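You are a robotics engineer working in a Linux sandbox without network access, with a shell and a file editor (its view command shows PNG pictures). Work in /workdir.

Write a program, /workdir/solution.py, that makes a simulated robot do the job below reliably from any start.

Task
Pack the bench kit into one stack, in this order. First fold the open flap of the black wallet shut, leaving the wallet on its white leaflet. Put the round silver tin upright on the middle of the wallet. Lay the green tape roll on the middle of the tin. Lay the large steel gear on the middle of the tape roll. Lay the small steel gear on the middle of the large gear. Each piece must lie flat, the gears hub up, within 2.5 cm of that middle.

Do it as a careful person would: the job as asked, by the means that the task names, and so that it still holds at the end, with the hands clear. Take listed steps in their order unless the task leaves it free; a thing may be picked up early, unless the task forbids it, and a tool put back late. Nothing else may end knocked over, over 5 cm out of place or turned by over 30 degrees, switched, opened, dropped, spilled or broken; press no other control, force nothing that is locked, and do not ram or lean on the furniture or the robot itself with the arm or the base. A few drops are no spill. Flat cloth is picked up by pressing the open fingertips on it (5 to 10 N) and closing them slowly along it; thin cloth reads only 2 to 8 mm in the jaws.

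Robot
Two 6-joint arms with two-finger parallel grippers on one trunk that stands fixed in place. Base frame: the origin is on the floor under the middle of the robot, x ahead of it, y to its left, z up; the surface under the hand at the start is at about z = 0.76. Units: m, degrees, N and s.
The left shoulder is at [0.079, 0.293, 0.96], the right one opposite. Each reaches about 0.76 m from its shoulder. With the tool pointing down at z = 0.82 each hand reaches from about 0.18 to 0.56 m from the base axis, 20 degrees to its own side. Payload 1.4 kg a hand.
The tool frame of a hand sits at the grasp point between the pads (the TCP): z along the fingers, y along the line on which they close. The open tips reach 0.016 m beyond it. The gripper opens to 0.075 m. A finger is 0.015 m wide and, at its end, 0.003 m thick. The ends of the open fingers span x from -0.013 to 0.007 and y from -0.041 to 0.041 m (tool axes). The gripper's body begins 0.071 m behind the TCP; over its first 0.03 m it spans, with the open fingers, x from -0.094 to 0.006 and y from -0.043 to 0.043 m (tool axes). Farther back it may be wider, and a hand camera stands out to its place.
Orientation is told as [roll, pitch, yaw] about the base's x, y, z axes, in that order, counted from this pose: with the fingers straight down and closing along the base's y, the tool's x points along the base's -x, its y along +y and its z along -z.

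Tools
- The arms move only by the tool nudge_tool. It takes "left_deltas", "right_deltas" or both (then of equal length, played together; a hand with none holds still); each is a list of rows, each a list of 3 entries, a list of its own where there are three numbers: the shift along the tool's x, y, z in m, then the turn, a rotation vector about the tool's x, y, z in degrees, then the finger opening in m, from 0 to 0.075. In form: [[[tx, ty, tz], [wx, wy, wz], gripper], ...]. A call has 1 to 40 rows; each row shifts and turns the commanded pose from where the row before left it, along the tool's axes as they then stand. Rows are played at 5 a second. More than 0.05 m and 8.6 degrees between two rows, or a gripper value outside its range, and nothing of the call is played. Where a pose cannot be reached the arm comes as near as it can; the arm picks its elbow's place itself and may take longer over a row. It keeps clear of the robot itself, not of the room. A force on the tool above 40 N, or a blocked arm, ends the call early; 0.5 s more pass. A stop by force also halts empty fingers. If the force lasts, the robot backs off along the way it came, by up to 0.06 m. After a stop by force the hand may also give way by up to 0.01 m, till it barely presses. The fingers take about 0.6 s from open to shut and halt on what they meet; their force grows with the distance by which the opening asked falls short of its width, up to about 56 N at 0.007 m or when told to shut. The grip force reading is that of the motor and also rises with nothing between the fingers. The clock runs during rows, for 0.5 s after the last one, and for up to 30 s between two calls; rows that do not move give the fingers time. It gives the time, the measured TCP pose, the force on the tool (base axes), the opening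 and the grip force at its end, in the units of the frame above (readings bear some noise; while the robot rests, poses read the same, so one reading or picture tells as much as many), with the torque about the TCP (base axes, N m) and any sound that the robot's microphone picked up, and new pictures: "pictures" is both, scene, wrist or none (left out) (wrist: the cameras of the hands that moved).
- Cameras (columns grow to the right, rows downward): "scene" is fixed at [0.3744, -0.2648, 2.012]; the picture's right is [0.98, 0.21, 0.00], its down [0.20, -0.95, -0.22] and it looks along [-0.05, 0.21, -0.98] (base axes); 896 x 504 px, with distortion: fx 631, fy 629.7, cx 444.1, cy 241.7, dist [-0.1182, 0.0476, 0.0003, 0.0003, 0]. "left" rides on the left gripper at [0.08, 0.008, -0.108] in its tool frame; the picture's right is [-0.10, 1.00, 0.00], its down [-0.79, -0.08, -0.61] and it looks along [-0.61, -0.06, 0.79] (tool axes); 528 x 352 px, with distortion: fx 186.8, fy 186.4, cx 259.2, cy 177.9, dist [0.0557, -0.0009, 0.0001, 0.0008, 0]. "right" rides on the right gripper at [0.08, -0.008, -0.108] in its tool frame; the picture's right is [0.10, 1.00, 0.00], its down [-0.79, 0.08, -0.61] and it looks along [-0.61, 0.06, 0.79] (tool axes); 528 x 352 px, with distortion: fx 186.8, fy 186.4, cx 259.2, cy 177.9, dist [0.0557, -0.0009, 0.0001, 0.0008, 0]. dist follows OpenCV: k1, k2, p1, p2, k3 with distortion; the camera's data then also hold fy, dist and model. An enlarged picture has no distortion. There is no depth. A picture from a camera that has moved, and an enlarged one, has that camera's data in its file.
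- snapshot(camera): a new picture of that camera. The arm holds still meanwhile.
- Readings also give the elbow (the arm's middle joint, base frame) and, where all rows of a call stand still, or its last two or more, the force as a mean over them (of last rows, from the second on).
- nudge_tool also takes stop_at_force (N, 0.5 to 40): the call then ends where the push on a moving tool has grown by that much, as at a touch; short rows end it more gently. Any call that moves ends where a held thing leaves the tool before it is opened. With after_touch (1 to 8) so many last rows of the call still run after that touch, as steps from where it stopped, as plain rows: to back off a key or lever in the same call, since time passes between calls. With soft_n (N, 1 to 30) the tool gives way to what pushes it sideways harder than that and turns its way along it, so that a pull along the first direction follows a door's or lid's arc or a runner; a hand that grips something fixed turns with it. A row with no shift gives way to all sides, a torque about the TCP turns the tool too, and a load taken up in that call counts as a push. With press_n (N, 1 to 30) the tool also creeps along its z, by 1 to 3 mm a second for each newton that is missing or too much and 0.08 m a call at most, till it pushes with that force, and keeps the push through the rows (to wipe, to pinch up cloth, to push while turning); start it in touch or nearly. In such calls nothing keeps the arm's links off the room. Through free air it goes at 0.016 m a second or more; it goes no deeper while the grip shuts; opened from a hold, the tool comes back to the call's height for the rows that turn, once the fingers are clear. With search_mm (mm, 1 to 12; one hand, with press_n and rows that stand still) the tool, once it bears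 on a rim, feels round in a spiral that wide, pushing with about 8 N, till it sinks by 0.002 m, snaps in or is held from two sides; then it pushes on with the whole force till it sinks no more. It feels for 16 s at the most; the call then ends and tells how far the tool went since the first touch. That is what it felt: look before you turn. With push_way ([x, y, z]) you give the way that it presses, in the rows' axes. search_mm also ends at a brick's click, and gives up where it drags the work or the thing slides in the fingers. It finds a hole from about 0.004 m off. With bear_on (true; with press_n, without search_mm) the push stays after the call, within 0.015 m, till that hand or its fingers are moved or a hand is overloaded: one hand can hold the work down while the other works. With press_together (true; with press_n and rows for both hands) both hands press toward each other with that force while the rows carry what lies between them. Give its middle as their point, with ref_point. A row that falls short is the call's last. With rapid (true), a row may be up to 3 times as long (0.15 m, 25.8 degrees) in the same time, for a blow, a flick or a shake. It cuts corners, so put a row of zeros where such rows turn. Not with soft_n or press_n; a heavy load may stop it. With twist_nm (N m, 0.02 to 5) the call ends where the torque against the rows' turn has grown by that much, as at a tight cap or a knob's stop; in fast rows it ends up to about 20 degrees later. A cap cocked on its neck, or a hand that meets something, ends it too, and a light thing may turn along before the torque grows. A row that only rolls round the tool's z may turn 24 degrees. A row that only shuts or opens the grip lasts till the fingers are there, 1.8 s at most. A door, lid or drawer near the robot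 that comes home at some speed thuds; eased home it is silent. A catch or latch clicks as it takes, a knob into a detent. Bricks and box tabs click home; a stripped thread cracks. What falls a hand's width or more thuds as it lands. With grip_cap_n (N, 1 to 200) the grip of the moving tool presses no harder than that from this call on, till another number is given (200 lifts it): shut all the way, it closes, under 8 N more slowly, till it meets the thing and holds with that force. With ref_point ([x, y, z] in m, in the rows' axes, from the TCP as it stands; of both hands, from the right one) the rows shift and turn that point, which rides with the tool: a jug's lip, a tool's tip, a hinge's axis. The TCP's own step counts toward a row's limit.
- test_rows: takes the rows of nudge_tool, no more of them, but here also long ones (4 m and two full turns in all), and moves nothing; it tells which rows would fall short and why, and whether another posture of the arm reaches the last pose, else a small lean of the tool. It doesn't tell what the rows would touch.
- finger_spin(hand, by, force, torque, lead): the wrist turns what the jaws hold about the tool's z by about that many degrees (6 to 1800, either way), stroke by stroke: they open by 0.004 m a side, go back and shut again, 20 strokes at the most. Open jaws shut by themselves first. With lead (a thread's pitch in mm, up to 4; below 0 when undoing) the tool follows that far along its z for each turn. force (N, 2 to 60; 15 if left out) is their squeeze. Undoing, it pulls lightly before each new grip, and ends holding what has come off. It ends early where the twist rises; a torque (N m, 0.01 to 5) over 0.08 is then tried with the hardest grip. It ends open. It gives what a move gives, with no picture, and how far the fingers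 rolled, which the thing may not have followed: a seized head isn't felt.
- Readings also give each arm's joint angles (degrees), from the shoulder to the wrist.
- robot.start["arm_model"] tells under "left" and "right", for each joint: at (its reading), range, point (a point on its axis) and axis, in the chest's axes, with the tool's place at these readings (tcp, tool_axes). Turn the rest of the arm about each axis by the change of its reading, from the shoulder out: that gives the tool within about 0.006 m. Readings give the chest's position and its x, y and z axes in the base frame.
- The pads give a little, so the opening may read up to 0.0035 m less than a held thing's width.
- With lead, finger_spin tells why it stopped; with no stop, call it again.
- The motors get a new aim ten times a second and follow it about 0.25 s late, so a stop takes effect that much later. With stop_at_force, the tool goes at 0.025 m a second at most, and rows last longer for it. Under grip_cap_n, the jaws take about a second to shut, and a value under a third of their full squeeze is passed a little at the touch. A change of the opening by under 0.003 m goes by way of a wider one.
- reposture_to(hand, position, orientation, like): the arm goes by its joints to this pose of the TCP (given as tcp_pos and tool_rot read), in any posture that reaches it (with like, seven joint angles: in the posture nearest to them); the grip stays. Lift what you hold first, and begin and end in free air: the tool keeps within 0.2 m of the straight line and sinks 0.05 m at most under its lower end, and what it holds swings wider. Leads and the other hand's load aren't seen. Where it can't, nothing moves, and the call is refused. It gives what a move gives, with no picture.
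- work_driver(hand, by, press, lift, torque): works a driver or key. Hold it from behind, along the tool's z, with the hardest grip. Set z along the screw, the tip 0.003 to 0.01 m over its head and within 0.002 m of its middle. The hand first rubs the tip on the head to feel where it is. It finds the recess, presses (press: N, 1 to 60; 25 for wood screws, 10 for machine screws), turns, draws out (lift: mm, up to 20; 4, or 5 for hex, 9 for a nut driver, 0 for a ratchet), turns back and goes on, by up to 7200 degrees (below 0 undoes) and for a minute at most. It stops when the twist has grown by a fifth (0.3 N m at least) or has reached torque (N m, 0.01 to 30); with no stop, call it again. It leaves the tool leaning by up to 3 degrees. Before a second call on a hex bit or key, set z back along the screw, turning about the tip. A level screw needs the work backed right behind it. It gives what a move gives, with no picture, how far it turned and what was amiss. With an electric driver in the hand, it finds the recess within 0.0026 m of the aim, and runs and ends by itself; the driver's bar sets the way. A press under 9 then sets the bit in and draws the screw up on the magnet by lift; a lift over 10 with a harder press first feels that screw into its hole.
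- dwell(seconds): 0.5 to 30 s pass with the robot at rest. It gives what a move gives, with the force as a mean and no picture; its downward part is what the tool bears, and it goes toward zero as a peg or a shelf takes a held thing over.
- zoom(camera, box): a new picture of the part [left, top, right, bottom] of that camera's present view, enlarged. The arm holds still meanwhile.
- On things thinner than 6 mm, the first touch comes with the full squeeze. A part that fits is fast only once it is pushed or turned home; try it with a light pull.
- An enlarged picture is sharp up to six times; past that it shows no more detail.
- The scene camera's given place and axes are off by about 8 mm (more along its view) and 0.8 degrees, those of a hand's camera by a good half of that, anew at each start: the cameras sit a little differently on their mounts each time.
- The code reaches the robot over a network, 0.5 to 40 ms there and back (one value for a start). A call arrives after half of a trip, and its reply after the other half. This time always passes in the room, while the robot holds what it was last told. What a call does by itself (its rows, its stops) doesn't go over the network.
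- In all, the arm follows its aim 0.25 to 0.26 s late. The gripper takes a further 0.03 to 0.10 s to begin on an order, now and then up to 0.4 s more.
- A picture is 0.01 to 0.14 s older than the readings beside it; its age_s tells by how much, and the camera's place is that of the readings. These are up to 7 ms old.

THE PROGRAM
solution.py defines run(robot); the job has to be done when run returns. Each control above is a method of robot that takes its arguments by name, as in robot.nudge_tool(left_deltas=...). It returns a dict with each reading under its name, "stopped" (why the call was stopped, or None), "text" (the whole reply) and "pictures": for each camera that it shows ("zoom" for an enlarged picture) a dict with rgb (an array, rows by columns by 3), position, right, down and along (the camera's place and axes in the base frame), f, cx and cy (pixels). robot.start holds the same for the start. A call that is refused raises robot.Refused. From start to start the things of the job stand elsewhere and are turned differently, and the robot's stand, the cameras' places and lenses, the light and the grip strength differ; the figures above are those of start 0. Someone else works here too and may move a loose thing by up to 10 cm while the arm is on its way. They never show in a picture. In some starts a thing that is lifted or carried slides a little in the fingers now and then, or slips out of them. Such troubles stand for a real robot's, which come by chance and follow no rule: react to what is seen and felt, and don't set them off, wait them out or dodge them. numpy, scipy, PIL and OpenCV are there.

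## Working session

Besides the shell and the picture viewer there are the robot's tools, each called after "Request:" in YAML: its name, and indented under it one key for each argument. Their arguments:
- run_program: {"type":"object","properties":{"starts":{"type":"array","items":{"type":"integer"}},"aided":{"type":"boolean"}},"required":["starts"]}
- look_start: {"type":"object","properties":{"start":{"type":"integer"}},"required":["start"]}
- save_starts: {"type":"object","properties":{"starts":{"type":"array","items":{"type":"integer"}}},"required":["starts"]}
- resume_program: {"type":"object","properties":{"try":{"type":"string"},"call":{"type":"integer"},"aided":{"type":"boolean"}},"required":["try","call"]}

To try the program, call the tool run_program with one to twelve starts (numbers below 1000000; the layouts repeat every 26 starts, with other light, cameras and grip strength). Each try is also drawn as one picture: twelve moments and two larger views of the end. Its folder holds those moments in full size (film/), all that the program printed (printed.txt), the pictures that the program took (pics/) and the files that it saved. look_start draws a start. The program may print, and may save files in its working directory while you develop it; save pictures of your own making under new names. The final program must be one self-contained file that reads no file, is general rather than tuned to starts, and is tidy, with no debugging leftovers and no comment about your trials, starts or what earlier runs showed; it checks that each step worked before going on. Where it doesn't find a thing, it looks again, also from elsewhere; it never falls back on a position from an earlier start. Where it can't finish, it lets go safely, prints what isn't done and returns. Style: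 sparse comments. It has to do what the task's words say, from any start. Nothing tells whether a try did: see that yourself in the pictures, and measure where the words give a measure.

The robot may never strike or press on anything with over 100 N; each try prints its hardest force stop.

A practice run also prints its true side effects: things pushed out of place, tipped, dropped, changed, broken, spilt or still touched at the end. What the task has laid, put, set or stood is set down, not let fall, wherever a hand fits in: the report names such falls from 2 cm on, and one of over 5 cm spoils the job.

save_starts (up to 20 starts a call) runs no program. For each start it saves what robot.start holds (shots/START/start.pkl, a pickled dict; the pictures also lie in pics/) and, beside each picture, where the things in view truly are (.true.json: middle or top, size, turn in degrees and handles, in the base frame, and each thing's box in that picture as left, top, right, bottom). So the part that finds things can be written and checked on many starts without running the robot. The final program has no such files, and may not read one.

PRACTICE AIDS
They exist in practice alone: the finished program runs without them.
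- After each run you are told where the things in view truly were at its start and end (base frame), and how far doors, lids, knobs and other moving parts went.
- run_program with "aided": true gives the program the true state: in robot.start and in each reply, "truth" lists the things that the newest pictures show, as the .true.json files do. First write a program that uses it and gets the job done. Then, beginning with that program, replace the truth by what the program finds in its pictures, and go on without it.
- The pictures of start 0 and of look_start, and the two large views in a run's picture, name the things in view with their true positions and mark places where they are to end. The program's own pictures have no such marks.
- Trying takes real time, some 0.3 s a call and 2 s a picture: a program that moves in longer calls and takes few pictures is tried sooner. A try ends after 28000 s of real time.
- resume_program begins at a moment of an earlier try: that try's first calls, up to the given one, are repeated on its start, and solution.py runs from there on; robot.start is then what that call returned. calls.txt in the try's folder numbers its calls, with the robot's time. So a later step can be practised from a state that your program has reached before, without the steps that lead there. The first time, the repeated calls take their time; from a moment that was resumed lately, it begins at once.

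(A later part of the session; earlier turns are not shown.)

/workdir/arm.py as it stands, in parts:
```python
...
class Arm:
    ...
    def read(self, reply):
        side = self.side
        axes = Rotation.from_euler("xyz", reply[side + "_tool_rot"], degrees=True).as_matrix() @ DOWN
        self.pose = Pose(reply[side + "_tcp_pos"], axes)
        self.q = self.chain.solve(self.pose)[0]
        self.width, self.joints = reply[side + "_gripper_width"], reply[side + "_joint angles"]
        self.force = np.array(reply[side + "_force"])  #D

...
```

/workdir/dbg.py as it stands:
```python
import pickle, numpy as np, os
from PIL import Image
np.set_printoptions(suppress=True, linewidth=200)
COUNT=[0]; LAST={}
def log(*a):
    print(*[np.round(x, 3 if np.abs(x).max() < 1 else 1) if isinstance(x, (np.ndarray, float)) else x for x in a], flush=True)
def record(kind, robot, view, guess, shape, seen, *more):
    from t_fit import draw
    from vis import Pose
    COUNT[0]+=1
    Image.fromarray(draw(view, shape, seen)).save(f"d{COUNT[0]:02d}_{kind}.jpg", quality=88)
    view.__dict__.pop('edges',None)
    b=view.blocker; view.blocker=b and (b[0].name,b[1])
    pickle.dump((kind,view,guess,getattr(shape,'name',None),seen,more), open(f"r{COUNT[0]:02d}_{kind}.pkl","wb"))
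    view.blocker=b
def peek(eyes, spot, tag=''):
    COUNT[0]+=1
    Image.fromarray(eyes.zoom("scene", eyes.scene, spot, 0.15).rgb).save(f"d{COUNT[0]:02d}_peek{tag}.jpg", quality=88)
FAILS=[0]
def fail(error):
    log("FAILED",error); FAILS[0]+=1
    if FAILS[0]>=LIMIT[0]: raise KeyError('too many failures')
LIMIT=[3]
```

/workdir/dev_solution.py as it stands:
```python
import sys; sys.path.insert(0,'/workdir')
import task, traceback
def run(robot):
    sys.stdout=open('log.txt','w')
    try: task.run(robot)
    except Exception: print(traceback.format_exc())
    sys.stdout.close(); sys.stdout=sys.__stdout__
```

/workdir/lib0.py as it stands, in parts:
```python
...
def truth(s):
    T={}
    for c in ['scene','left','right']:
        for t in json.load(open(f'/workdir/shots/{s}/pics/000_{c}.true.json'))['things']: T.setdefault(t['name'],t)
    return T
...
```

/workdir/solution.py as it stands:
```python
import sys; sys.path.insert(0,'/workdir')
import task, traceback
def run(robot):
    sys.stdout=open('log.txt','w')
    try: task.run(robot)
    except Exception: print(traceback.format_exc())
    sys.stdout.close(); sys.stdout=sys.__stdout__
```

```bash
cd /workdir && cat wal.py srch.py t_gnd2.py t_view.py lib0.py mont.py last.sh
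```

```text
from vis import *

LENGTH, HALF_WIDTH, THICK = 0.108, 0.044, 0.0095
PIVOT = 0.011
MIDDLE = np.array([-0.055, 0, THICK])


def flap_frame(angle):
    """The flap's frame in the hinge's: x from the hinge to the free edge, z out of the outer face."""
    return Pose([0, 0, 0], turn([0, np.radians(angle), 0]) @ np.diag([-1, -1, 1]))


def slab_rim(corner=0.01):
    a = np.linspace(0, np.pi / 2, 5)
    arc = np.c_[LENGTH - corner + corner * np.sin(a), HALF_WIDTH - corner + corner * np.cos(a), 0 * a]
    half = np.vstack([[0.014, HALF_WIDTH, 0], arc])
    return polyline(np.vstack([half, half[::-1] * [1, -1, 1]]), 0.0015)


def through_slab(points, eye, slack):
    ray = np.where(np.abs(eye - points) < 1e-9, 1e-9, eye - points)
    low, high = np.array([0, -HALF_WIDTH, 0]), np.array([LENGTH, HALF_WIDTH, THICK])
    t0, t1 = (low - slack - points) / ray, (high + slack - points) / ray
    return np.minimum(np.maximum(t0, t1).min(1), 1) > np.maximum(np.minimum(t0, t1).max(1), 0)


class Wallet:
    """The wallet's silhouette in the frame of its hinge, where x points away from the base."""
    rim = slab_rim()
    face = np.array([[r, y, THICK / 2] for r in np.linspace(0.028, 0.098, 10) for y in np.linspace(-0.035, 0.035, 10)])

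    def __init__(self, angle):
        self.angle = angle
        self.bend(0)

    def bend(self, by):
        self.angle = float(np.clip(self.angle + by, 0, 175))
        self.slabs = [Pose([0, 0, -THICK], flap_frame(0).axes), flap_frame(self.angle)]

    @staticmethod
    def swings(points):
        return (points[:, 2] > 0) | (points[:, 0] > 0.005)

    def outline(self, eye):
        parts = []
        for slab, other, slack in ((*self.slabs, 0.0005), (*self.slabs[::-1], -0.0005)):
            local = slab.local(eye)
            facing = (np.cross(UP, self.rim[:, 3:]) * (local - self.rim[:, :3])).sum(1) > 0
            upper = facing != (local[2] > THICK / 2)
            points = slab.apply(self.rim[:, :3] + np.where(upper, THICK - 0.001, 0.001)[:, None] * UP)
            ways = self.rim[:, 3:] @ slab.axes.T * np.sign(local[2] - THICK / 2)
            apart = ~through_slab(other.local(points + 10 * (points - eye)), other.local(eye), slack)
            shown = np.cumsum(np.linalg.norm(np.cross(ways, unit(points - eye)), axis=1))
            parts.append(np.hstack([points, ways])[apart & (np.diff(np.floor(shown), prepend=0) > 0)])
        return np.vstack(parts)


def brightness(view, uv):
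    return np.log(sample(view.rgb, uv).mean(-1) + 8)


def rate_wallet(shape, pose, view, bare):
    """Score a fit by its edges and, if it is bare, its dark inside; the merit also counts the outline's length."""
    _, uv, normal = drawn(shape, pose, view, view)
    keep = view.inside(uv, 6)
    faces = view.project(pose.apply(np.vstack([slab.apply(shape.face) for slab in shape.slabs])))
    faces = faces[view.inside(faces) & bare]
    pose.angle, pose.merit = shape.angle, 0.0
    if keep.sum() < 30:
        pose.score = 0.0
        return pose
    step = normal[keep] * max(2.0, 0.002 / view.pixel(pose.pos))
    inner, outer = (brightness(view, uv[keep] + k * step) for k in (1, -1))
    pale = (brightness(view, faces) > np.percentile(outer, 75) - 0.3).mean() if len(faces) else 0.0
    pose.score = (pose.score + np.clip((outer - inner) / 0.4, -1, 1).mean()) / 2 - pale
    pose.merit = max(pose.score - 0.45, 0.01 * pose.score) * keep.sum() / 160
    return pose


def unshadowed(view, guess):
    """The view with the brown shadows on the bench lightened, so that they do not pass for grey leather."""
    colour = blur(np.log(view.rgb + np.float32(6)), 1.4)
    warmth = colour[..., 0] - colour[..., 2]
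    uv = view.project(guess.apply(Wallet(0).slabs[0].apply(Wallet.face)))
    uv = uv[view.inside(uv)]
    if len(uv) < 20:
        return view
    light = sample(colour.mean(2), uv)
    own = np.median(sample(warmth, uv)[light <= np.median(light)])
    view = copy(view)
    lift = np.clip((warmth - own - 0.055) / 0.12, 0, 1)[..., None]
    view.rgb = (view.rgb + lift * np.maximum(3 * np.exp(light.min()) + 20 - view.rgb, 0)).clip(0, 255).astype(np.uint8)
    view.edges = edge_field(view.rgb)
    return view


def fit_wallet(view, guess, angles, within, spread, keep=4):
    """The hinge pose near a guess, with the flap's angle, that explains the most outline.

    A single angle is taken as known, and things may then lie on the wallet.
    """
    bare = len(angles) > 1
    view, spread = (unshadowed(view, guess), spread) if bare else (view, spread[:6])
    sight, level = unit(guess.pos - view.pos), spread[2] < 0.003
    plan = Plan(view, guess.pos, within + (0.14 if level else 0.18), 0.0015, UP if level else -sight)
    field = blur(plan.edges(), 1.0)
    cells = np.dstack(np.meshgrid(*[np.arange(len(field)) * plan.step] * 2))
    found = []
    for angle, roll, depth in product(angles, (0, -0.07, 0.07), (0,) if level else (0, -0.014, 0.014)):
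        shape, pose = Wallet(angle), Pose(guess.pos + depth * plan.normal, turn(roll * plan.normal) @ guess.axes)
        fit, first = match_map(shape, pose, plan, field)
        fit[np.linalg.norm(first + cells, axis=2) > within] = 0
        length = view.inside(drawn(shape, pose, view, view)[1]).sum()
        for value, cell in peaks(fit, 1 if level and len(angles) > 3 else 3, 3):
            pos = pose.pos + (first + cell * plan.step) @ plan.basis / plan.scale(pose.pos)
            pan = righting(sight, unit(pos - view.pos)) * (0 if level else 0.7)
            found.append((value * length ** 0.7, angle, Pose(pos, turn(pan) @ pose.axes)))
    found.sort(key=lambda item: -item[0])
    starts = found[:keep]
    for group in range(6):
        starts += [item for item in found[keep:] if item[1] // 30 == group][:1 + keep // 10]
    fits = [rate_wallet(Wallet(0), Pose(guess.pos, guess.axes), view, bare)] * (not starts)
    for _, angle, pose in starts:
        shape = Wallet(angle)
        pose = refine(shape, pose, view, guess, spread, (5, 4, 3, 2.5, 2, 1.5, 1.2, 1, 0.8))
        fits.append(rate_wallet(shape, pose, view, bare))
    return max(fits, key=lambda pose: pose.merit)


def paperiness(rgb, view):
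    """From 0 to 1: how much a colour is bluer than the wooden bench without being much darker."""
    colour = np.log((rgb + 8.0) / view.tint).astype(np.float32)
    return np.clip(np.minimum((colour[..., 2] - colour[..., 0]) / 0.14, (colour[..., 0] + 0.45) / 0.2), 0, 1)


def wallet_guesses(view, count=6):
    """Hinge poses of the wallet-sized dark patches with a paper-white surround, all ways round."""
    plan = Plan(view, np.array([0.5, 0.0, TABLE + PIVOT]), 0.66, 0.003)
    paper = paperiness(plan.rgb, view)
    light = np.log(np.where(plan.valid, plan.rgb.mean(2) + 8, view.tint.mean())).astype(np.float32)
    x, y = np.meshgrid(*[np.arange(-28, 29) * plan.step] * 2)
    fits, yaws = [], np.radians(np.arange(0, 180, 7.5))
    for yaw in yaws:
        along, across = x * np.cos(yaw) + y * np.sin(yaw), y * np.cos(yaw) - x * np.sin(yaw)
        inner = (np.abs(along) < 0.053) & (np.abs(across) < 0.042)
        rim = (np.abs(along) < 0.063) & (np.abs(across) < 0.053) & ~inner
        inner, rim = (mask / np.float32(mask.sum()) for mask in (inner, rim))
        fits.append(np.clip(cv2.filter2D(light, -1, rim - inner), 0, 0.8) * (0.2 + cv2.filter2D(paper, -1, rim)))
    best, guesses = np.argmax(fits, 0), []
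    for _, cell in peaks(np.max(fits, 0), count, 8):
        for yaw in yaws[best[cell[1], cell[0]]] + np.arange(4) * np.pi / 2:
            axes = turn(yaw * UP)
            guesses.append(Pose(np.r_[plan.origin + cell * plan.step, TABLE + PIVOT] + 0.053 * axes[:, 0], axes))
    return guesses


def on_paper(pose, view):
    """How much the ground beside the base looks like the leaflet, which stands well out on one side."""
    strips = np.array([[[x, y, -0.009] for x in np.arange(-0.1, -0.015, 0.003)] for y in (0.051, 0.062, 0.072, 0.082)])
    sides = [paperiness(sample(view.rgb, view.project(pose.apply(strips * [1, side, 1]))), view) for side in (-1, 1)]
    return float(np.mean([side[0] for side in sides]) + max(side[1:].mean() for side in sides)) / 2
from vis import *
from scipy.ndimage import gaussian_filter1d


class Rim:
    """The circles that a piece shows from straight above."""

    def __init__(self, piece):
        radii = [piece.radius - 0.002, 0.004] if piece.teeth else [piece.radius]
        self.lines = np.vstack([circle(radius, piece.face) for radius in radii])

    def outline(self, eye):
        return self.lines


def toothiness(piece, pose, view):
    """How purely the brightness round the rim swings at the pitch of the gear's teeth, from 0 to 1."""
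    a = np.linspace(0, 2 * np.pi, 8 * piece.teeth, endpoint=False)
    rim = np.c_[np.cos(a), np.sin(a), 0 * a] * (piece.radius - 0.0016) + piece.face * UP
    shifts = np.array([[x, y, 0] for x in range(-2, 3) for y in range(-2, 3)]) * 0.0007
    light = np.log(sample(view.rgb, view.project(pose.apply(rim + shifts[:, None]))).mean(2) + 16)
    light -= gaussian_filter1d(light, 8, mode="wrap")
    swing = np.abs(gaussian_filter1d(light * np.exp(1j * piece.teeth * a), 12, mode="wrap"))
    return float((swing ** 2 * 2 / (gaussian_filter1d(light ** 2, 12, mode="wrap") + 0.001)).mean(1).max())


def is_green(pose, view):
    uv = view.project(pose.apply(circle(0.026, TAPE.face)[:, :3]))
    red, green, blue = (np.median(sample(view.rgb, uv), 0) + 8.0) / view.tint
    return green > 1.15 * max(red, blue)


def sightings(piece, view, centre, half, count=3):
    """The likeliest poses of an upright piece in a square about the centre, the best first."""
    plan = Plan(view, centre + piece.face * UP, half, 0.0013 if piece.teeth else 0.001)
    fit, first = match_map(Rim(piece), Pose(centre), plan, blur(plan.edges(1.2), 0.7))
    poses = [Pose(centre + [*(first + cell * plan.step), 0]) for _, cell in peaks(fit, 60, 4)]
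    if piece.teeth:
        for pose in poses:
            pose.score = toothiness(piece, pose, view)
        for pose in sorted(poses, key=lambda pose: -pose.score)[:count + 1]:
            fitted = locate(piece, view, pose, 0.006, 0.01, 0.006, keep=3)
            teeth = toothiness(piece, fitted, view)
            if teeth > pose.score:
                pose.pos, pose.score = fitted.pos, teeth
    else:
        poses = [pose for pose in poses if is_green(pose, view) == (piece is TAPE)]
        poses = [locate(piece, view, pose, 0.005, 0.01, 0.006, keep=2) for pose in poses[:count]]
    return sorted(poses, key=lambda pose: -pose.score)[:count]
from t_view import *
from PIL import Image
def disc(r): return cv2.getStructuringElement(cv2.MORPH_ELLIPSE,(2*r+1,)*2)
def masks(view):
    plan = Plan(view, np.array([0.45, 0.0, TABLE + 0.015]), 0.75, 0.003)
    colour = np.log(plan.rgb.astype(np.float32) + 8)
    slope = np.hypot(*(cv2.Sobel(colour.mean(2), -1, a, 1 - a, scale=0.125) for a in (0, 1)))
    colour = blur(colour, 1.0)
    near = cv2.circle(np.zeros(slope.shape, np.uint8), (250, 250), 80, 1, -1) & (slope < 0.02) & plan.valid
    colour -= np.median(colour[near > 0], 0)
    busy = ((slope > 0.07) | (colour.mean(2) < -0.7) | (np.ptp(colour, axis=2) > 0.25))
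    soft = np.hypot(*(cv2.Sobel(colour.mean(2), -1, a, 1 - a, scale=0.125) for a in (0, 1)))
    blue = blur(colour[...,2]-colour[...,0],1.5)
    odd = busy | (soft>0.028) | (blue>0.085)
    return plan,busy,odd,blue
ims=[]
for n in [int(a) for a in sys.argv[1:]]:
    v=parked(n) or View(start(n)['pictures']['scene'])
    plan,busy,odd,blue=masks(v)
    im=plan.rgb.copy()
    m=np.dstack([busy*255,odd*255,(blue>0.085)*255]).astype(np.uint8)
    B=bench(n); c=((B.apply(np.array([0,0.02,0]))[:2]-plan.origin)/plan.step).astype(int)
    for a in (im,m): cv2.circle(a,tuple(map(int,c)),28,(255,0,0),1)
    o=m[20:420,130:430].copy(); cv2.putText(o,str(n),(5,20),0,.7,(255,0,255),2)
    ims.append(o)
while len(ims)%5: ims.append(ims[0]*0)
Image.fromarray(np.vstack([np.hstack(ims[i:i+5]) for i in range(0,len(ims),5)])).save('m.png')
from fold import *
from lib0 import start,truth
from t_trk import load
import time,sys,glob
np.set_printoptions(precision=3,suppress=True,linewidth=200)
class R: pass
class G:
    def risk(self,p): return 0.
    def loom(self,p): return 0.
def bench(n):
    for m in (n,n+26):
        if m>=40: continue
        T=truth(m)
        if 'measuring jug' in T and n!=6: return Pose(np.r_[T['measuring jug']['centre'][:2],0])
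        if 'stepper tester' in T and n!=6: return Pose(np.r_[np.array(T['stepper tester']['centre'][:2])+[-.21,-.3],0])
        k='brass-pinion round stepper motor'
        if k in T:
            A=turn(np.radians(T[k]['yaw']+146)*UP); return Pose(np.r_[T[k]['centre'][:2],0]+A@[-.202,-.703,0],A)
    return Pose([.44,-.53,0])
def limb(arm,pose):
    c=arm.chain;q=c.solve(pose)[0];P=Pose([0,0,0]);pts=[]
    for axis,point,angle in zip(c.axes,c.points,q-c.zero):
        pts.append(P.apply(point)); s=turn(axis*angle); P=P@Pose(point-s@point,s)
    return np.vstack([np.linspace(pts[2],pts[3],10),np.linspace(pts[3],pts[4],4)])
def gap(B,pts):
    L=B.local(pts); jug=np.hypot(np.maximum(np.hypot(L[:,0],L[:,1]-.02)-.085,0),np.maximum(L[:,2]-.956,0))
    bath=np.linalg.norm(np.maximum(np.abs(L-[.26,0.03,.76])-[.1,.14,.17],0),axis=1)
    return np.array([jug.min(),bath.min()])
def clearance(B,arm,poses):
    return np.round(np.min([np.minimum(gap(B,p.apply(hand_points(OPEN))),gap(B,limb(arm,p))-.035) for p in poses],0)*1e3).astype(int)
def parked(n):
    for d in sorted(glob.glob(f'runs/02[1-57-9]_start{n}')+glob.glob(f'runs/0[3-9]?_start{n}'))[::-1]:
        f=[x for x in sorted(glob.glob(d+'/pics/*scene.png')) if not x.split('/')[-1].startswith('000')]
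        if f: return load(f[0])
if __name__=='__main__':
  for n in [int(a) for a in sys.argv[1:]] or range(26):
    r=R();r.start=start(n);T=truth(n);arms=[Arm(r,'left'),Arm(r,'right')]
    if 'wallet flap' not in T: print(n,'no');continue
    y=np.radians(T['wallet']['yaw']);hinge=Pose(T['wallet flap']['pivot'],turn(y*UP));angle=T['wallet flap']['now']
    for a in arms:
        v=View(r.start['pictures'][a.side]);a.camera=a.pose.inverse()@Pose(v.pos,v.axes)
    t=time.time(); B=bench(n); v=parked(n); g=G()
    if v:
        g=Ground(v,hinge.pos)
        for x, radius in ((-0.08, 0.075), (-0.04, 0.075), (0, 0.055), (-0.055 * np.cos(np.radians(angle)), 0.05)): g.clear(hinge.apply(np.array([x, 0, 0])), radius)
    s,h,u=plan_fold(arms,hinge,angle,g)
    print(n,'g' if v else '',*s.info.values(),h and h.info,u,end=' ')
    vp=viewpoint(s.arm,hinge@s.entry(angle)[0],hinge,angle,h,g)
    print('      gaps stroke',clearance(B,s.arm,[hinge@p for p in s.entry(angle)]),'view',clearance(B,s.arm,[vp]),'hold',h and clearance(B,arms[s.arm is arms[0]],[hinge@h]),round(time.time()-t,1))
import numpy as np, json, pickle
from scipy.spatial.transform import Rotation as Rot
R0=np.diag([-1.,1,-1]); Z=np.array([0,0,1.])
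def rot(rpy): return Rot.from_euler('xyz',rpy,degrees=True).as_matrix()@R0
def rpy(R): return Rot.from_matrix(R@R0).as_euler('xyz',degrees=True)
def rv(v): return Rot.from_rotvec(v).as_matrix()
def logR(R): return Rot.from_matrix(R).as_rotvec()
def tool(head,tilt,roll=0):
    return Rot.from_euler('ZYX',[head,-tilt,roll],degrees=True).as_matrix()@R0
class Kin:
    def __init__(s,start,side):
        m=start['arm_model'][side]; s.idx=[i for i in range(7) if np.linalg.norm(m['axis'][i])>.5]
        A=np.array(start['chest axes']).T; o=np.array(start['chest position'])
        s.at=np.radians(np.array(m['at'])[s.idx]); s.rng=np.radians(np.array(m['range'])[s.idx])
        s.pt=np.array(m['point'])[s.idx]@A.T+o; s.ax=np.array(m['axis'])[s.idx]@A.T
        s.ax/=np.linalg.norm(s.ax,axis=1)[:,None]
        s.p=A@np.array(m['tcp'])+o; s.R=Rot.from_matrix(A@np.array(m['tool_axes']).T).as_matrix()
    def fk(s,q):
        R=np.eye(3);t=np.zeros(3);W=[];P=[]
        for w,p,d in zip(s.ax,s.pt,q-s.at):
            W.append(R@w);P.append(R@p+t)
            K=np.array([[0,-w[2],w[1]],[w[2],0,-w[0]],[-w[1],w[0],0]])
            E=np.eye(3)+np.sin(d)*K+(1-np.cos(d))*K@K
            t=t+R@(p-E@p);R=R@E
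        p=R@s.p+t;W=np.array(W);P=np.array(P)
        return p,R@s.R,np.vstack([np.cross(W,p-P).T,W.T]),P
    def ik(s,p,R,q=None):
        q=s.at.copy() if q is None else q.copy()
        for i in range(60):
            a,B,J,_=s.fk(q); e=np.r_[p-a,.2*logR(R@B.T)]
            if np.linalg.norm(e)<2e-5: break
            J=J*np.array([1,1,1,.2,.2,.2])[:,None]
            d=J.T@np.linalg.solve(J@J.T+1e-5*np.eye(6),e)
            q=np.clip(q+d*min(1,.4/np.abs(d).max()),s.rng[:,0],s.rng[:,1])
        return q,np.linalg.norm(e)
def truth(s):
    T={}
    for c in ['scene','left','right']:
        for t in json.load(open(f'/workdir/shots/{s}/pics/000_{c}.true.json'))['things']: T.setdefault(t['name'],t)
    return T
def start(s): return pickle.load(open(f'/workdir/shots/{s}/start.pkl','rb'))
import cv2
class Cam:
    def __init__(s,p):
        s.pos=np.array(p['position'],float); s.R=Rot.from_matrix(np.array([p['right'],p['down'],p['along']],float).T).as_matrix()
        s.K=np.array([[p['f'],0,p['cx']],[0,p.get('fy',p['f']),p['cy']],[0,0,1.]]); s.d=np.array(p.get('dist',[0]*5),float); s.rgb=p.get('rgb')
    def proj(s,P):
        P=np.asarray(P,float); c=(P.reshape(-1,3)-s.pos)@s.R
        x,y=c[:,0]/c[:,2],c[:,1]/c[:,2]; r=x*x+y*y; k1,k2,p1,p2,k3=s.d; g=1+r*(k1+r*(k2+r*k3))
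        u=x*g+2*p1*x*y+p2*(r+2*x*x); v=y*g+p1*(r+2*y*y)+2*p2*x*y
        return np.c_[u*s.K[0,0]+s.K[0,2],v*s.K[1,1]+s.K[1,2]].reshape(P.shape[:-1]+(2,))
    def ray(s,uv):
        uv=np.asarray(uv,float); n=cv2.undistortPoints(uv.reshape(-1,1,2),s.K,s.d).reshape(-1,2)
        return (np.c_[n,np.ones(len(n))]@s.R.T).reshape(uv.shape[:-1]+(3,))
    def hit(s,uv,z):
        d=s.ray(uv); return s.pos+d*((z-s.pos[2])/d[...,2])[...,None]
def loadcam(base):
    from PIL import Image
    p=json.load(open(base+'.json')); p['rgb']=np.array(Image.open(base+'.png').convert('RGB')); return Cam(p)
class Arm:
    def __init__(s,robot,side):
        s.robot=robot;s.side=side;s.kin=Kin(robot.start,side);s.read(robot.start);s.cp,s.cR=s.p.copy(),s.R.copy();s.g=.075
    def read(s,r):
        s.r=r;s.p=np.array(r[s.side+'_tcp_pos']);s.R=rot(r[s.side+'_tool_rot']);s.F=np.array(r[s.side+'_force']);s.w=r[s.side+'_gripper_width']
        s.q=np.radians(np.array(r[s.side+'_joint angles'])[s.kin.idx])
    def rows(s,way,step=.03,turn=8):
        rows=[];p,R=s.cp,s.cR
        for P,Q in way:
            w=logR(R.T@Q);n=max(1,int(np.ceil(max(np.linalg.norm(P-p)/step,np.degrees(np.linalg.norm(w))/turn))))
            for i in range(n):
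                rows.append([((R@rv(w*i/n)).T@(P-p)/n).tolist(),np.degrees(w/n).tolist(),s.g])
            p,R=np.array(P,float),Q
        return rows,p,R
    def go(s,way,step=.03,turn=8,hold=0,**kw):
        rows,p,R=s.rows([(np.array(a,float),b) for a,b in way],step,turn); rows+=[[[0,0,0],[0,0,0],s.g]]*hold
        for i in range(0,len(rows),40):
            r=s.robot.nudge_tool(**{s.side+'_deltas':rows[i:i+40]},**kw);s.read(r)
            if r['stopped']:
                print('stopped',r['stopped']);s.cp,s.cR=s.p.copy(),s.R.copy();return r
        s.cp,s.cR=p,R
        if np.linalg.norm(s.p-p)>.04 or np.linalg.norm(logR(s.R@R.T))>.09: print('RESYNC',s.p,p); s.cp,s.cR=s.p.copy(),s.R.copy()
        return r
    def qc(s): return s.kin.ik(s.cp,s.cR,s.q)[0]
    def qm(s): return s.kin.ik(s.p,s.R,s.q)[0]
    def goq(s,qs,deg=6,**kw):
        way=[];q=s.qc()
        for Q in qs:
            n=max(1,int(np.ceil(np.degrees(np.abs(Q-q).max())/deg)))
            way+=[s.kin.fk(q+(Q-q)*(i+1)/n)[:2] for i in range(n)];q=Q
        return s.go(way,step=.049,turn=8.5,**kw)
    def park(s):
        q=s.qc();up=np.radians([0,5,92,62,90,0]);up[0]=q[0];P=up.copy();P[0]=np.radians(-70)
        if s.cp[2]<.93: s.go([([s.cp[0],s.cp[1],s.cp[2]+.05],s.cR)])
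        return s.goq([up,P])
    def goto(s,p,R,**kw):
        hi=np.array([p[0],p[1],max(p[2],.93)]);q,e=s.kin.ik(hi,R)
        q0=s.qc()
        if abs(q0[0]-q[0])>.8: q0[0]=q[0];s.goq([q0,q])
        else: s.goq([q])
        return s.go([(p,R)],**kw)
    def grip(s,g,n=3,**kw):
        s.g=g;r=s.robot.nudge_tool(**{s.side+'_deltas':[[[0,0,0],[0,0,0],g]]*n},**kw);s.read(r);return r
    def log(s,tag=''):
        qc,_=s.kin.ik(s.cp,s.cR,s.q);qm,_=s.kin.ik(s.p,s.R,s.q)
        print(tag,'t',s.r['time'],'p',s.p,'err mm',((s.p-s.cp)*1e3).round(1),'rot',np.degrees(logR(s.R@s.cR.T)).round(1),'dq',np.degrees(qm-qc).round(2),'F',s.F,'w',s.w)
def things(r): return {t['name']:t for t in r.get('truth',[])}
import sys
from PIL import Image, ImageDraw
def montage(files,out,cols=2,w=None,label=True):
    ims=[Image.open(f).convert('RGB') if isinstance(f,str) else Image.fromarray(f) for f in files]
    if w: ims=[i.resize((w,int(i.height*w/i.width)),Image.LANCZOS) for i in ims]
    W=max(i.width for i in ims);H=max(i.height for i in ims)
    M=Image.new('RGB',(W*cols,H*((len(ims)+cols-1)//cols)))
    for k,i in enumerate(ims):
        if label and isinstance(files[k],str): ImageDraw.Draw(i).text((2,2),files[k].split('/')[-1],fill=(255,255,0))
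        M.paste(i,((k%cols)*W,(k//cols)*H))
    M.save(out)
if __name__=='__main__':
    montage(sys.argv[3:],'m.png',int(sys.argv[1]),int(sys.argv[2]) or None)
#!/bin/bash
# usage: last.sh N [glob] : logs of the last N runs, montage of glob
cd /workdir; F=""
for d in $(ls -d runs/*|tail -$1); do echo "== $d"; cat $d/log.txt; [ -n "$2" ] && F="$F $(ls $d/$2)"; done
[ -n "$2" ] && python3 mont.py ${3:-3} ${4:-500} $F
true
```

```bash
cd /workdir && cat > build.py <<'EOF'
import re, ast, sys
HEAD = '''"""Folds the wallet shut, then stacks the tin, the tape roll and both gears on it.

Things are found by fitting edge models to the scene picture, and measured again with the
camera of the hand that is about to touch them. Lengths are in metres.
"""
from contextlib import suppress
from copy import copy
from functools import cached_property
from itertools import chain, product

import cv2
import numpy as np
from scipy.ndimage import gaussian_filter1d
from scipy.spatial import cKDTree
from scipy.spatial.transform import Rotation

'''
parts=[]
for m in 'vis srch wal arm fold eyes task'.split():
    lines=[l for l in open(f'/workdir/{m}.py').read().splitlines() if not l.rstrip().endswith('#D') and not re.match(r'(from|import) ',l)]
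    parts.append('\n'.join(lines).strip('\n'))
text=HEAD+'\n\n\n'.join(parts)+'\n'
text=re.sub(r'\n{4,}','\n\n\n',text)
tree=ast.parse(text)
names=[n.id for n in ast.walk(tree) if isinstance(n,ast.Name) and isinstance(n.ctx,ast.Load)]+[n.attr for n in ast.walk(tree) if isinstance(n,ast.Attribute) and isinstance(n.ctx,ast.Load)]
for n in ast.walk(tree):
    if isinstance(n,(ast.FunctionDef,ast.ClassDef)) and n.name not in names and not n.name.startswith('__'): print('unused def',n.name)
    if isinstance(n,ast.Name) and isinstance(n.ctx,ast.Store) and n.id not in names and n.id!='_': print('unused name',n.id,n.lineno)
    if isinstance(n,ast.Attribute) and isinstance(n.ctx,ast.Store) and n.attr not in names: print('unused attr',n.attr,n.lineno)
    if isinstance(n,ast.ExceptHandler) and n.name and not any(isinstance(k,ast.Name) and k.id==n.name for k in ast.walk(n)): print('unused exc',n.lineno)
for w in ('log','peek','record','fail'):
    if w in [n.id for n in ast.walk(tree) if isinstance(n,ast.Name)]: print('debug left:',w)
for i,l in enumerate(text.splitlines(),1):
    if len(l)>125: print('long',i,len(l))
open(sys.argv[1] if len(sys.argv)>1 else '/workdir/built.py','w').write(text)
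print(len(text.splitlines()),'lines')
EOF
python3 build.py; sed -i 's/^LIMIT=\[3\]/LIMIT=[7]/' dbg.py; grep -nE "FAILED|PLAN|TEXT|STOP|blocked" runs/033_start11/log.txt
```

```text
1703 lines
58:         TEXT heard: thud
70:PLAN silver tin left 0.0 24 24
103:PLAN green tape roll right 30.0 33 33
142:PLAN large gear right 60.0 33 33
143:STOP 248.3 0.0738
144:FAILED the right arm did not get through (held back)
145:STOP 254.8 0.0738
146:FAILED the right arm did not get through (held back)
152:PLAN large gear right 0.0 36 36
164:FAILED the large gear is not properly in the fingers
```

```bash
cd /workdir && python3 t_gnd2.py 0 1 2 3 4 5 6 7 8 11 16 17 20 22 24 && cp m.png m1.png; python3 -c "
from lib0 import *
for n in range(26):
    T=truth(n)
    print(n, *['%s(%.2f,%.2f)'%(k[:12],*T[k]['centre'][:2]) for k in T if any(w in k for w in ('tin','tape','gear','jug')) or k=='wallet'])
"
```

```text
0 grease tin(0.43,0.15) wallet(0.55,-0.02) insulating t(0.32,-0.06) grease tin l(0.43,0.15) large spur g(0.48,-0.17) small spur g(0.28,0.11)
1 grease tin(0.53,0.15) wallet(0.66,0.01) insulating t(0.45,-0.03) grease tin l(0.53,0.15) large spur g(0.57,-0.21) small spur g(0.45,0.18) measuring ju(0.49,-0.53)
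2 grease tin(0.43,0.15) wallet(0.51,-0.01) insulating t(0.32,-0.05) grease tin l(0.43,0.15) large spur g(0.39,-0.15) small spur g(0.33,0.15) measuring ju(0.39,-0.53)
3 grease tin(0.48,0.15) wallet(0.60,-0.04) insulating t(0.40,-0.17) grease tin l(0.48,0.15) large spur g(0.54,-0.27) small spur g(0.46,0.02)
4 grease tin(0.48,0.10) wallet(0.43,-0.11) insulating t(0.41,-0.35) grease tin l(0.48,0.10) large spur g(0.55,-0.26) small spur g(0.34,0.04) measuring ju(0.44,-0.58)
5 grease tin(0.53,0.10) wallet(0.58,-0.08) insulating t(0.46,-0.08) grease tin l(0.53,0.10) large spur g(0.51,-0.23) small spur g(0.38,-0.01)
6 grease tin(0.27,0.48) wallet(0.44,0.44) insulating t(0.57,0.14) grease tin l(0.27,0.48) large spur g(0.49,0.17) small spur g(0.30,0.25)
7 grease tin(0.48,0.15) wallet(0.60,-0.03) insulating t(0.48,-0.11) grease tin l(0.48,0.15) large spur g(0.50,-0.19) small spur g(0.46,0.06)
8 grease tin(0.43,0.15) wallet(0.48,-0.09) insulating t(0.36,-0.22) grease tin l(0.43,0.15) large spur g(0.37,-0.13) small spur g(0.35,0.08) measuring ju(0.39,-0.53)
9 grease tin(0.48,0.10) wallet(0.63,-0.07) insulating t(0.42,-0.07) grease tin l(0.48,0.10) large spur g(0.50,-0.22) small spur g(0.33,-0.01)
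10 grease tin(0.43,0.15) wallet(0.54,-0.04) insulating t(0.31,-0.29) grease tin l(0.43,0.15) large spur g(0.45,-0.15) small spur g(0.40,0.06) measuring ju(0.39,-0.53)
11 grease tin(0.48,0.20) wallet(0.54,0.04) insulating t(0.40,-0.16) grease tin l(0.48,0.20) large spur g(0.53,-0.28) small spur g(0.35,-0.03) measuring ju(0.44,-0.48)
12 grease tin(0.43,0.20) wallet(0.48,0.01) insulating t(0.31,-0.06) grease tin l(0.43,0.20) large spur g(0.49,-0.28) small spur g(0.34,0.21) measuring ju(0.39,-0.48)
13 grease tin(0.43,0.10) wallet(0.55,-0.03) insulating t(0.50,-0.26) grease tin l(0.43,0.10) large spur g(0.46,-0.37) small spur g(0.43,-0.09)
14 grease tin(0.48,0.10) wallet(0.54,-0.09) insulating t(0.51,-0.34) grease tin l(0.48,0.10) large spur g(0.43,-0.24) small spur g(0.35,-0.12)
15 grease tin(0.48,0.20) wallet(0.60,-0.00) insulating t(0.39,-0.20) grease tin l(0.48,0.20) large spur g(0.51,-0.23) small spur g(0.43,0.01) measuring ju(0.44,-0.48)
16 grease tin(0.43,0.20) wallet(0.56,0.03) insulating t(0.31,-0.04) grease tin l(0.43,0.20) large spur g(0.41,-0.21) small spur g(0.40,-0.04)
17 grease tin(0.48,0.20) wallet(0.60,0.08) insulating t(0.42,-0.01) grease tin l(0.48,0.20) large spur g(0.47,-0.21) small spur g(0.49,0.08)
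18 grease tin(0.43,0.10) wallet(0.57,0.00) insulating t(0.32,-0.26) grease tin l(0.43,0.10) large spur g(0.45,-0.12) small spur g(0.33,-0.12)
19 grease tin(0.48,0.20) wallet(0.59,0.07) insulating t(0.45,-0.25) grease tin l(0.48,0.20) large spur g(0.54,-0.17) small spur g(0.46,0.01) measuring ju(0.44,-0.48)
20 grease tin(0.48,0.20) wallet(0.61,0.04) insulating t(0.38,-0.12) grease tin l(0.48,0.20) large spur g(0.53,-0.23) small spur g(0.46,-0.03) measuring ju(0.44,-0.48)
21 grease tin(0.48,0.10) wallet(0.60,-0.08) insulating t(0.47,-0.14) grease tin l(0.48,0.10) large spur g(0.41,-0.27) small spur g(0.39,0.05) measuring ju(0.44,-0.58)
22 grease tin(0.43,0.15) wallet(0.47,-0.04) insulating t(0.42,-0.28) grease tin l(0.43,0.15) large spur g(0.39,-0.18) small spur g(0.35,-0.04) measuring ju(0.39,-0.53)
23 grease tin(0.48,0.15) wallet(0.51,-0.01) insulating t(0.40,-0.20) grease tin l(0.48,0.15) large spur g(0.49,-0.25) small spur g(0.35,0.17) measuring ju(0.44,-0.53)
24 grease tin(0.48,0.10) wallet(0.59,-0.04) insulating t(0.43,-0.29) grease tin l(0.48,0.10) large spur g(0.52,-0.25) small spur g(0.41,-0.07)
25 grease tin(0.48,0.15) wallet(0.60,0.05) insulating t(0.46,-0.23) grease tin l(0.48,0.15) large spur g(0.48,-0.06) small spur g(0.33,0.06)
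```

View /workdir/m1.png

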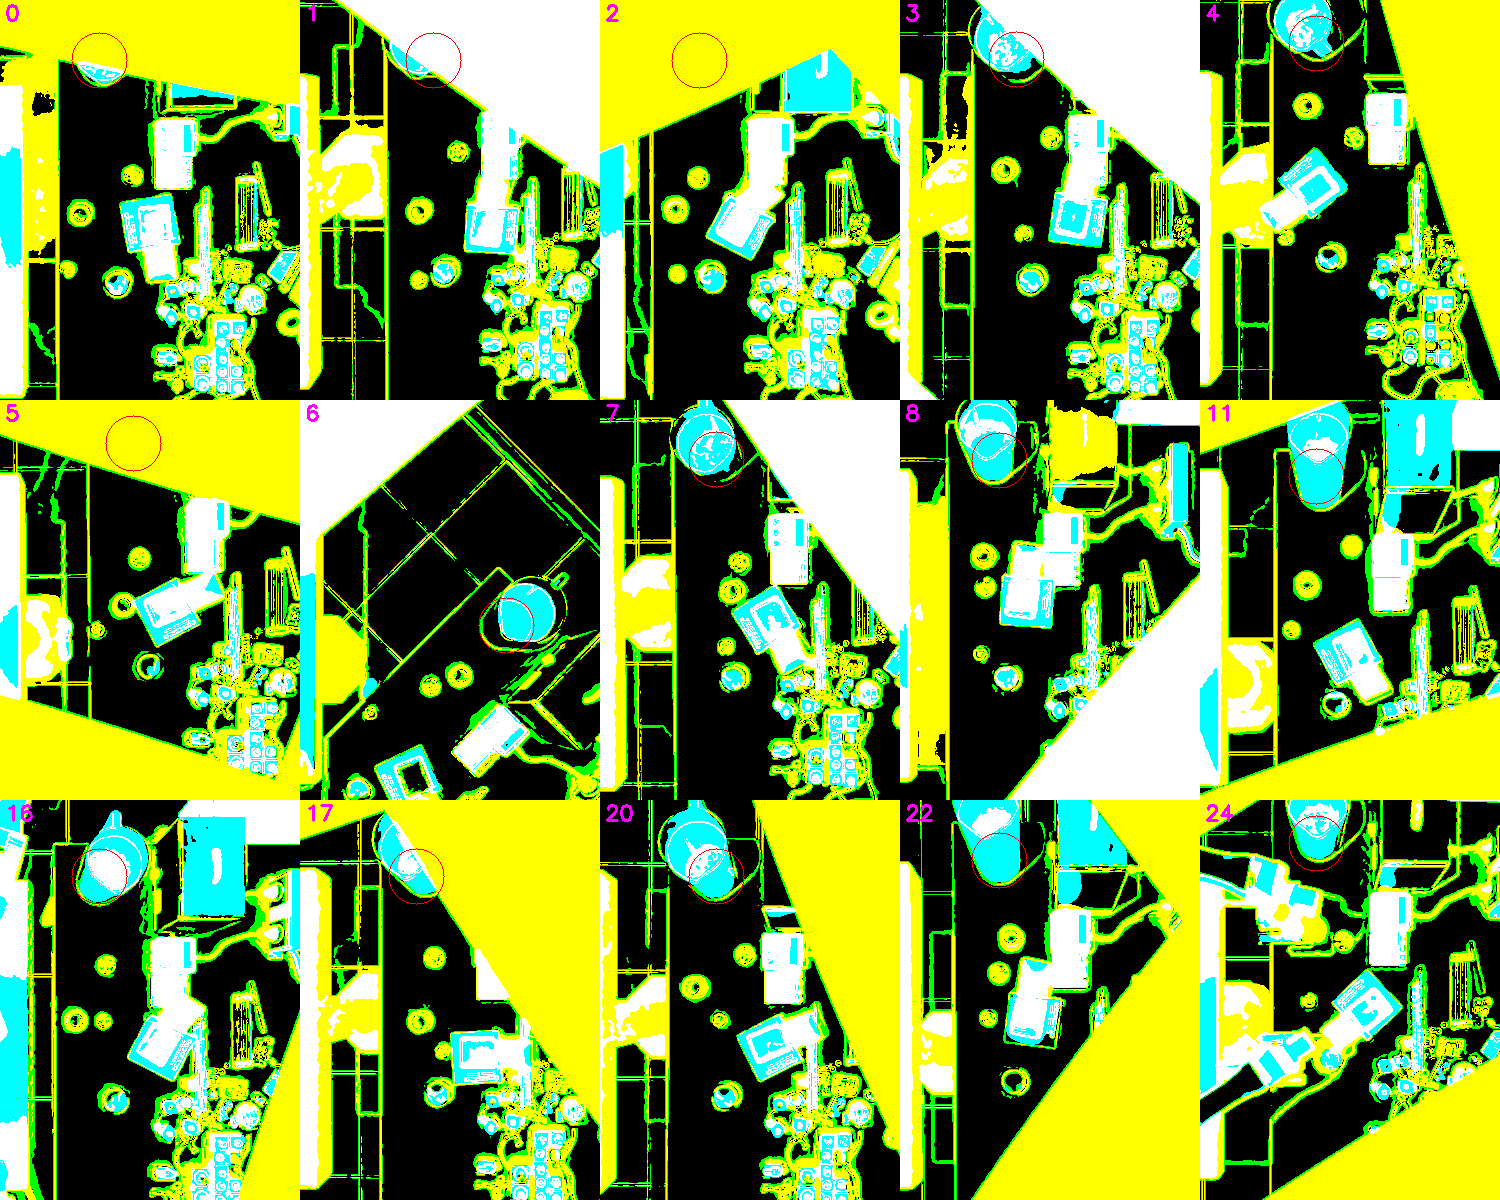

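```bash
cd /workdir && ls runs/033_start11/pics | head -8; python3 mont.py 2 800 $(ls runs/033_start11/pics/*scene.png | sed -n 2p) $(ls runs/033_start4/pics/*scene.png | sed -n 2p) $(ls runs/033_start22/pics/*scene.png | sed -n 2p) $(ls runs/02*_start6/pics/*scene.png | sed -n 2p)
```

```text
000_left.json
000_left.png
000_right.json
000_right.png
000_scene.json
000_scene.png
004_left.json
004_left.png
```

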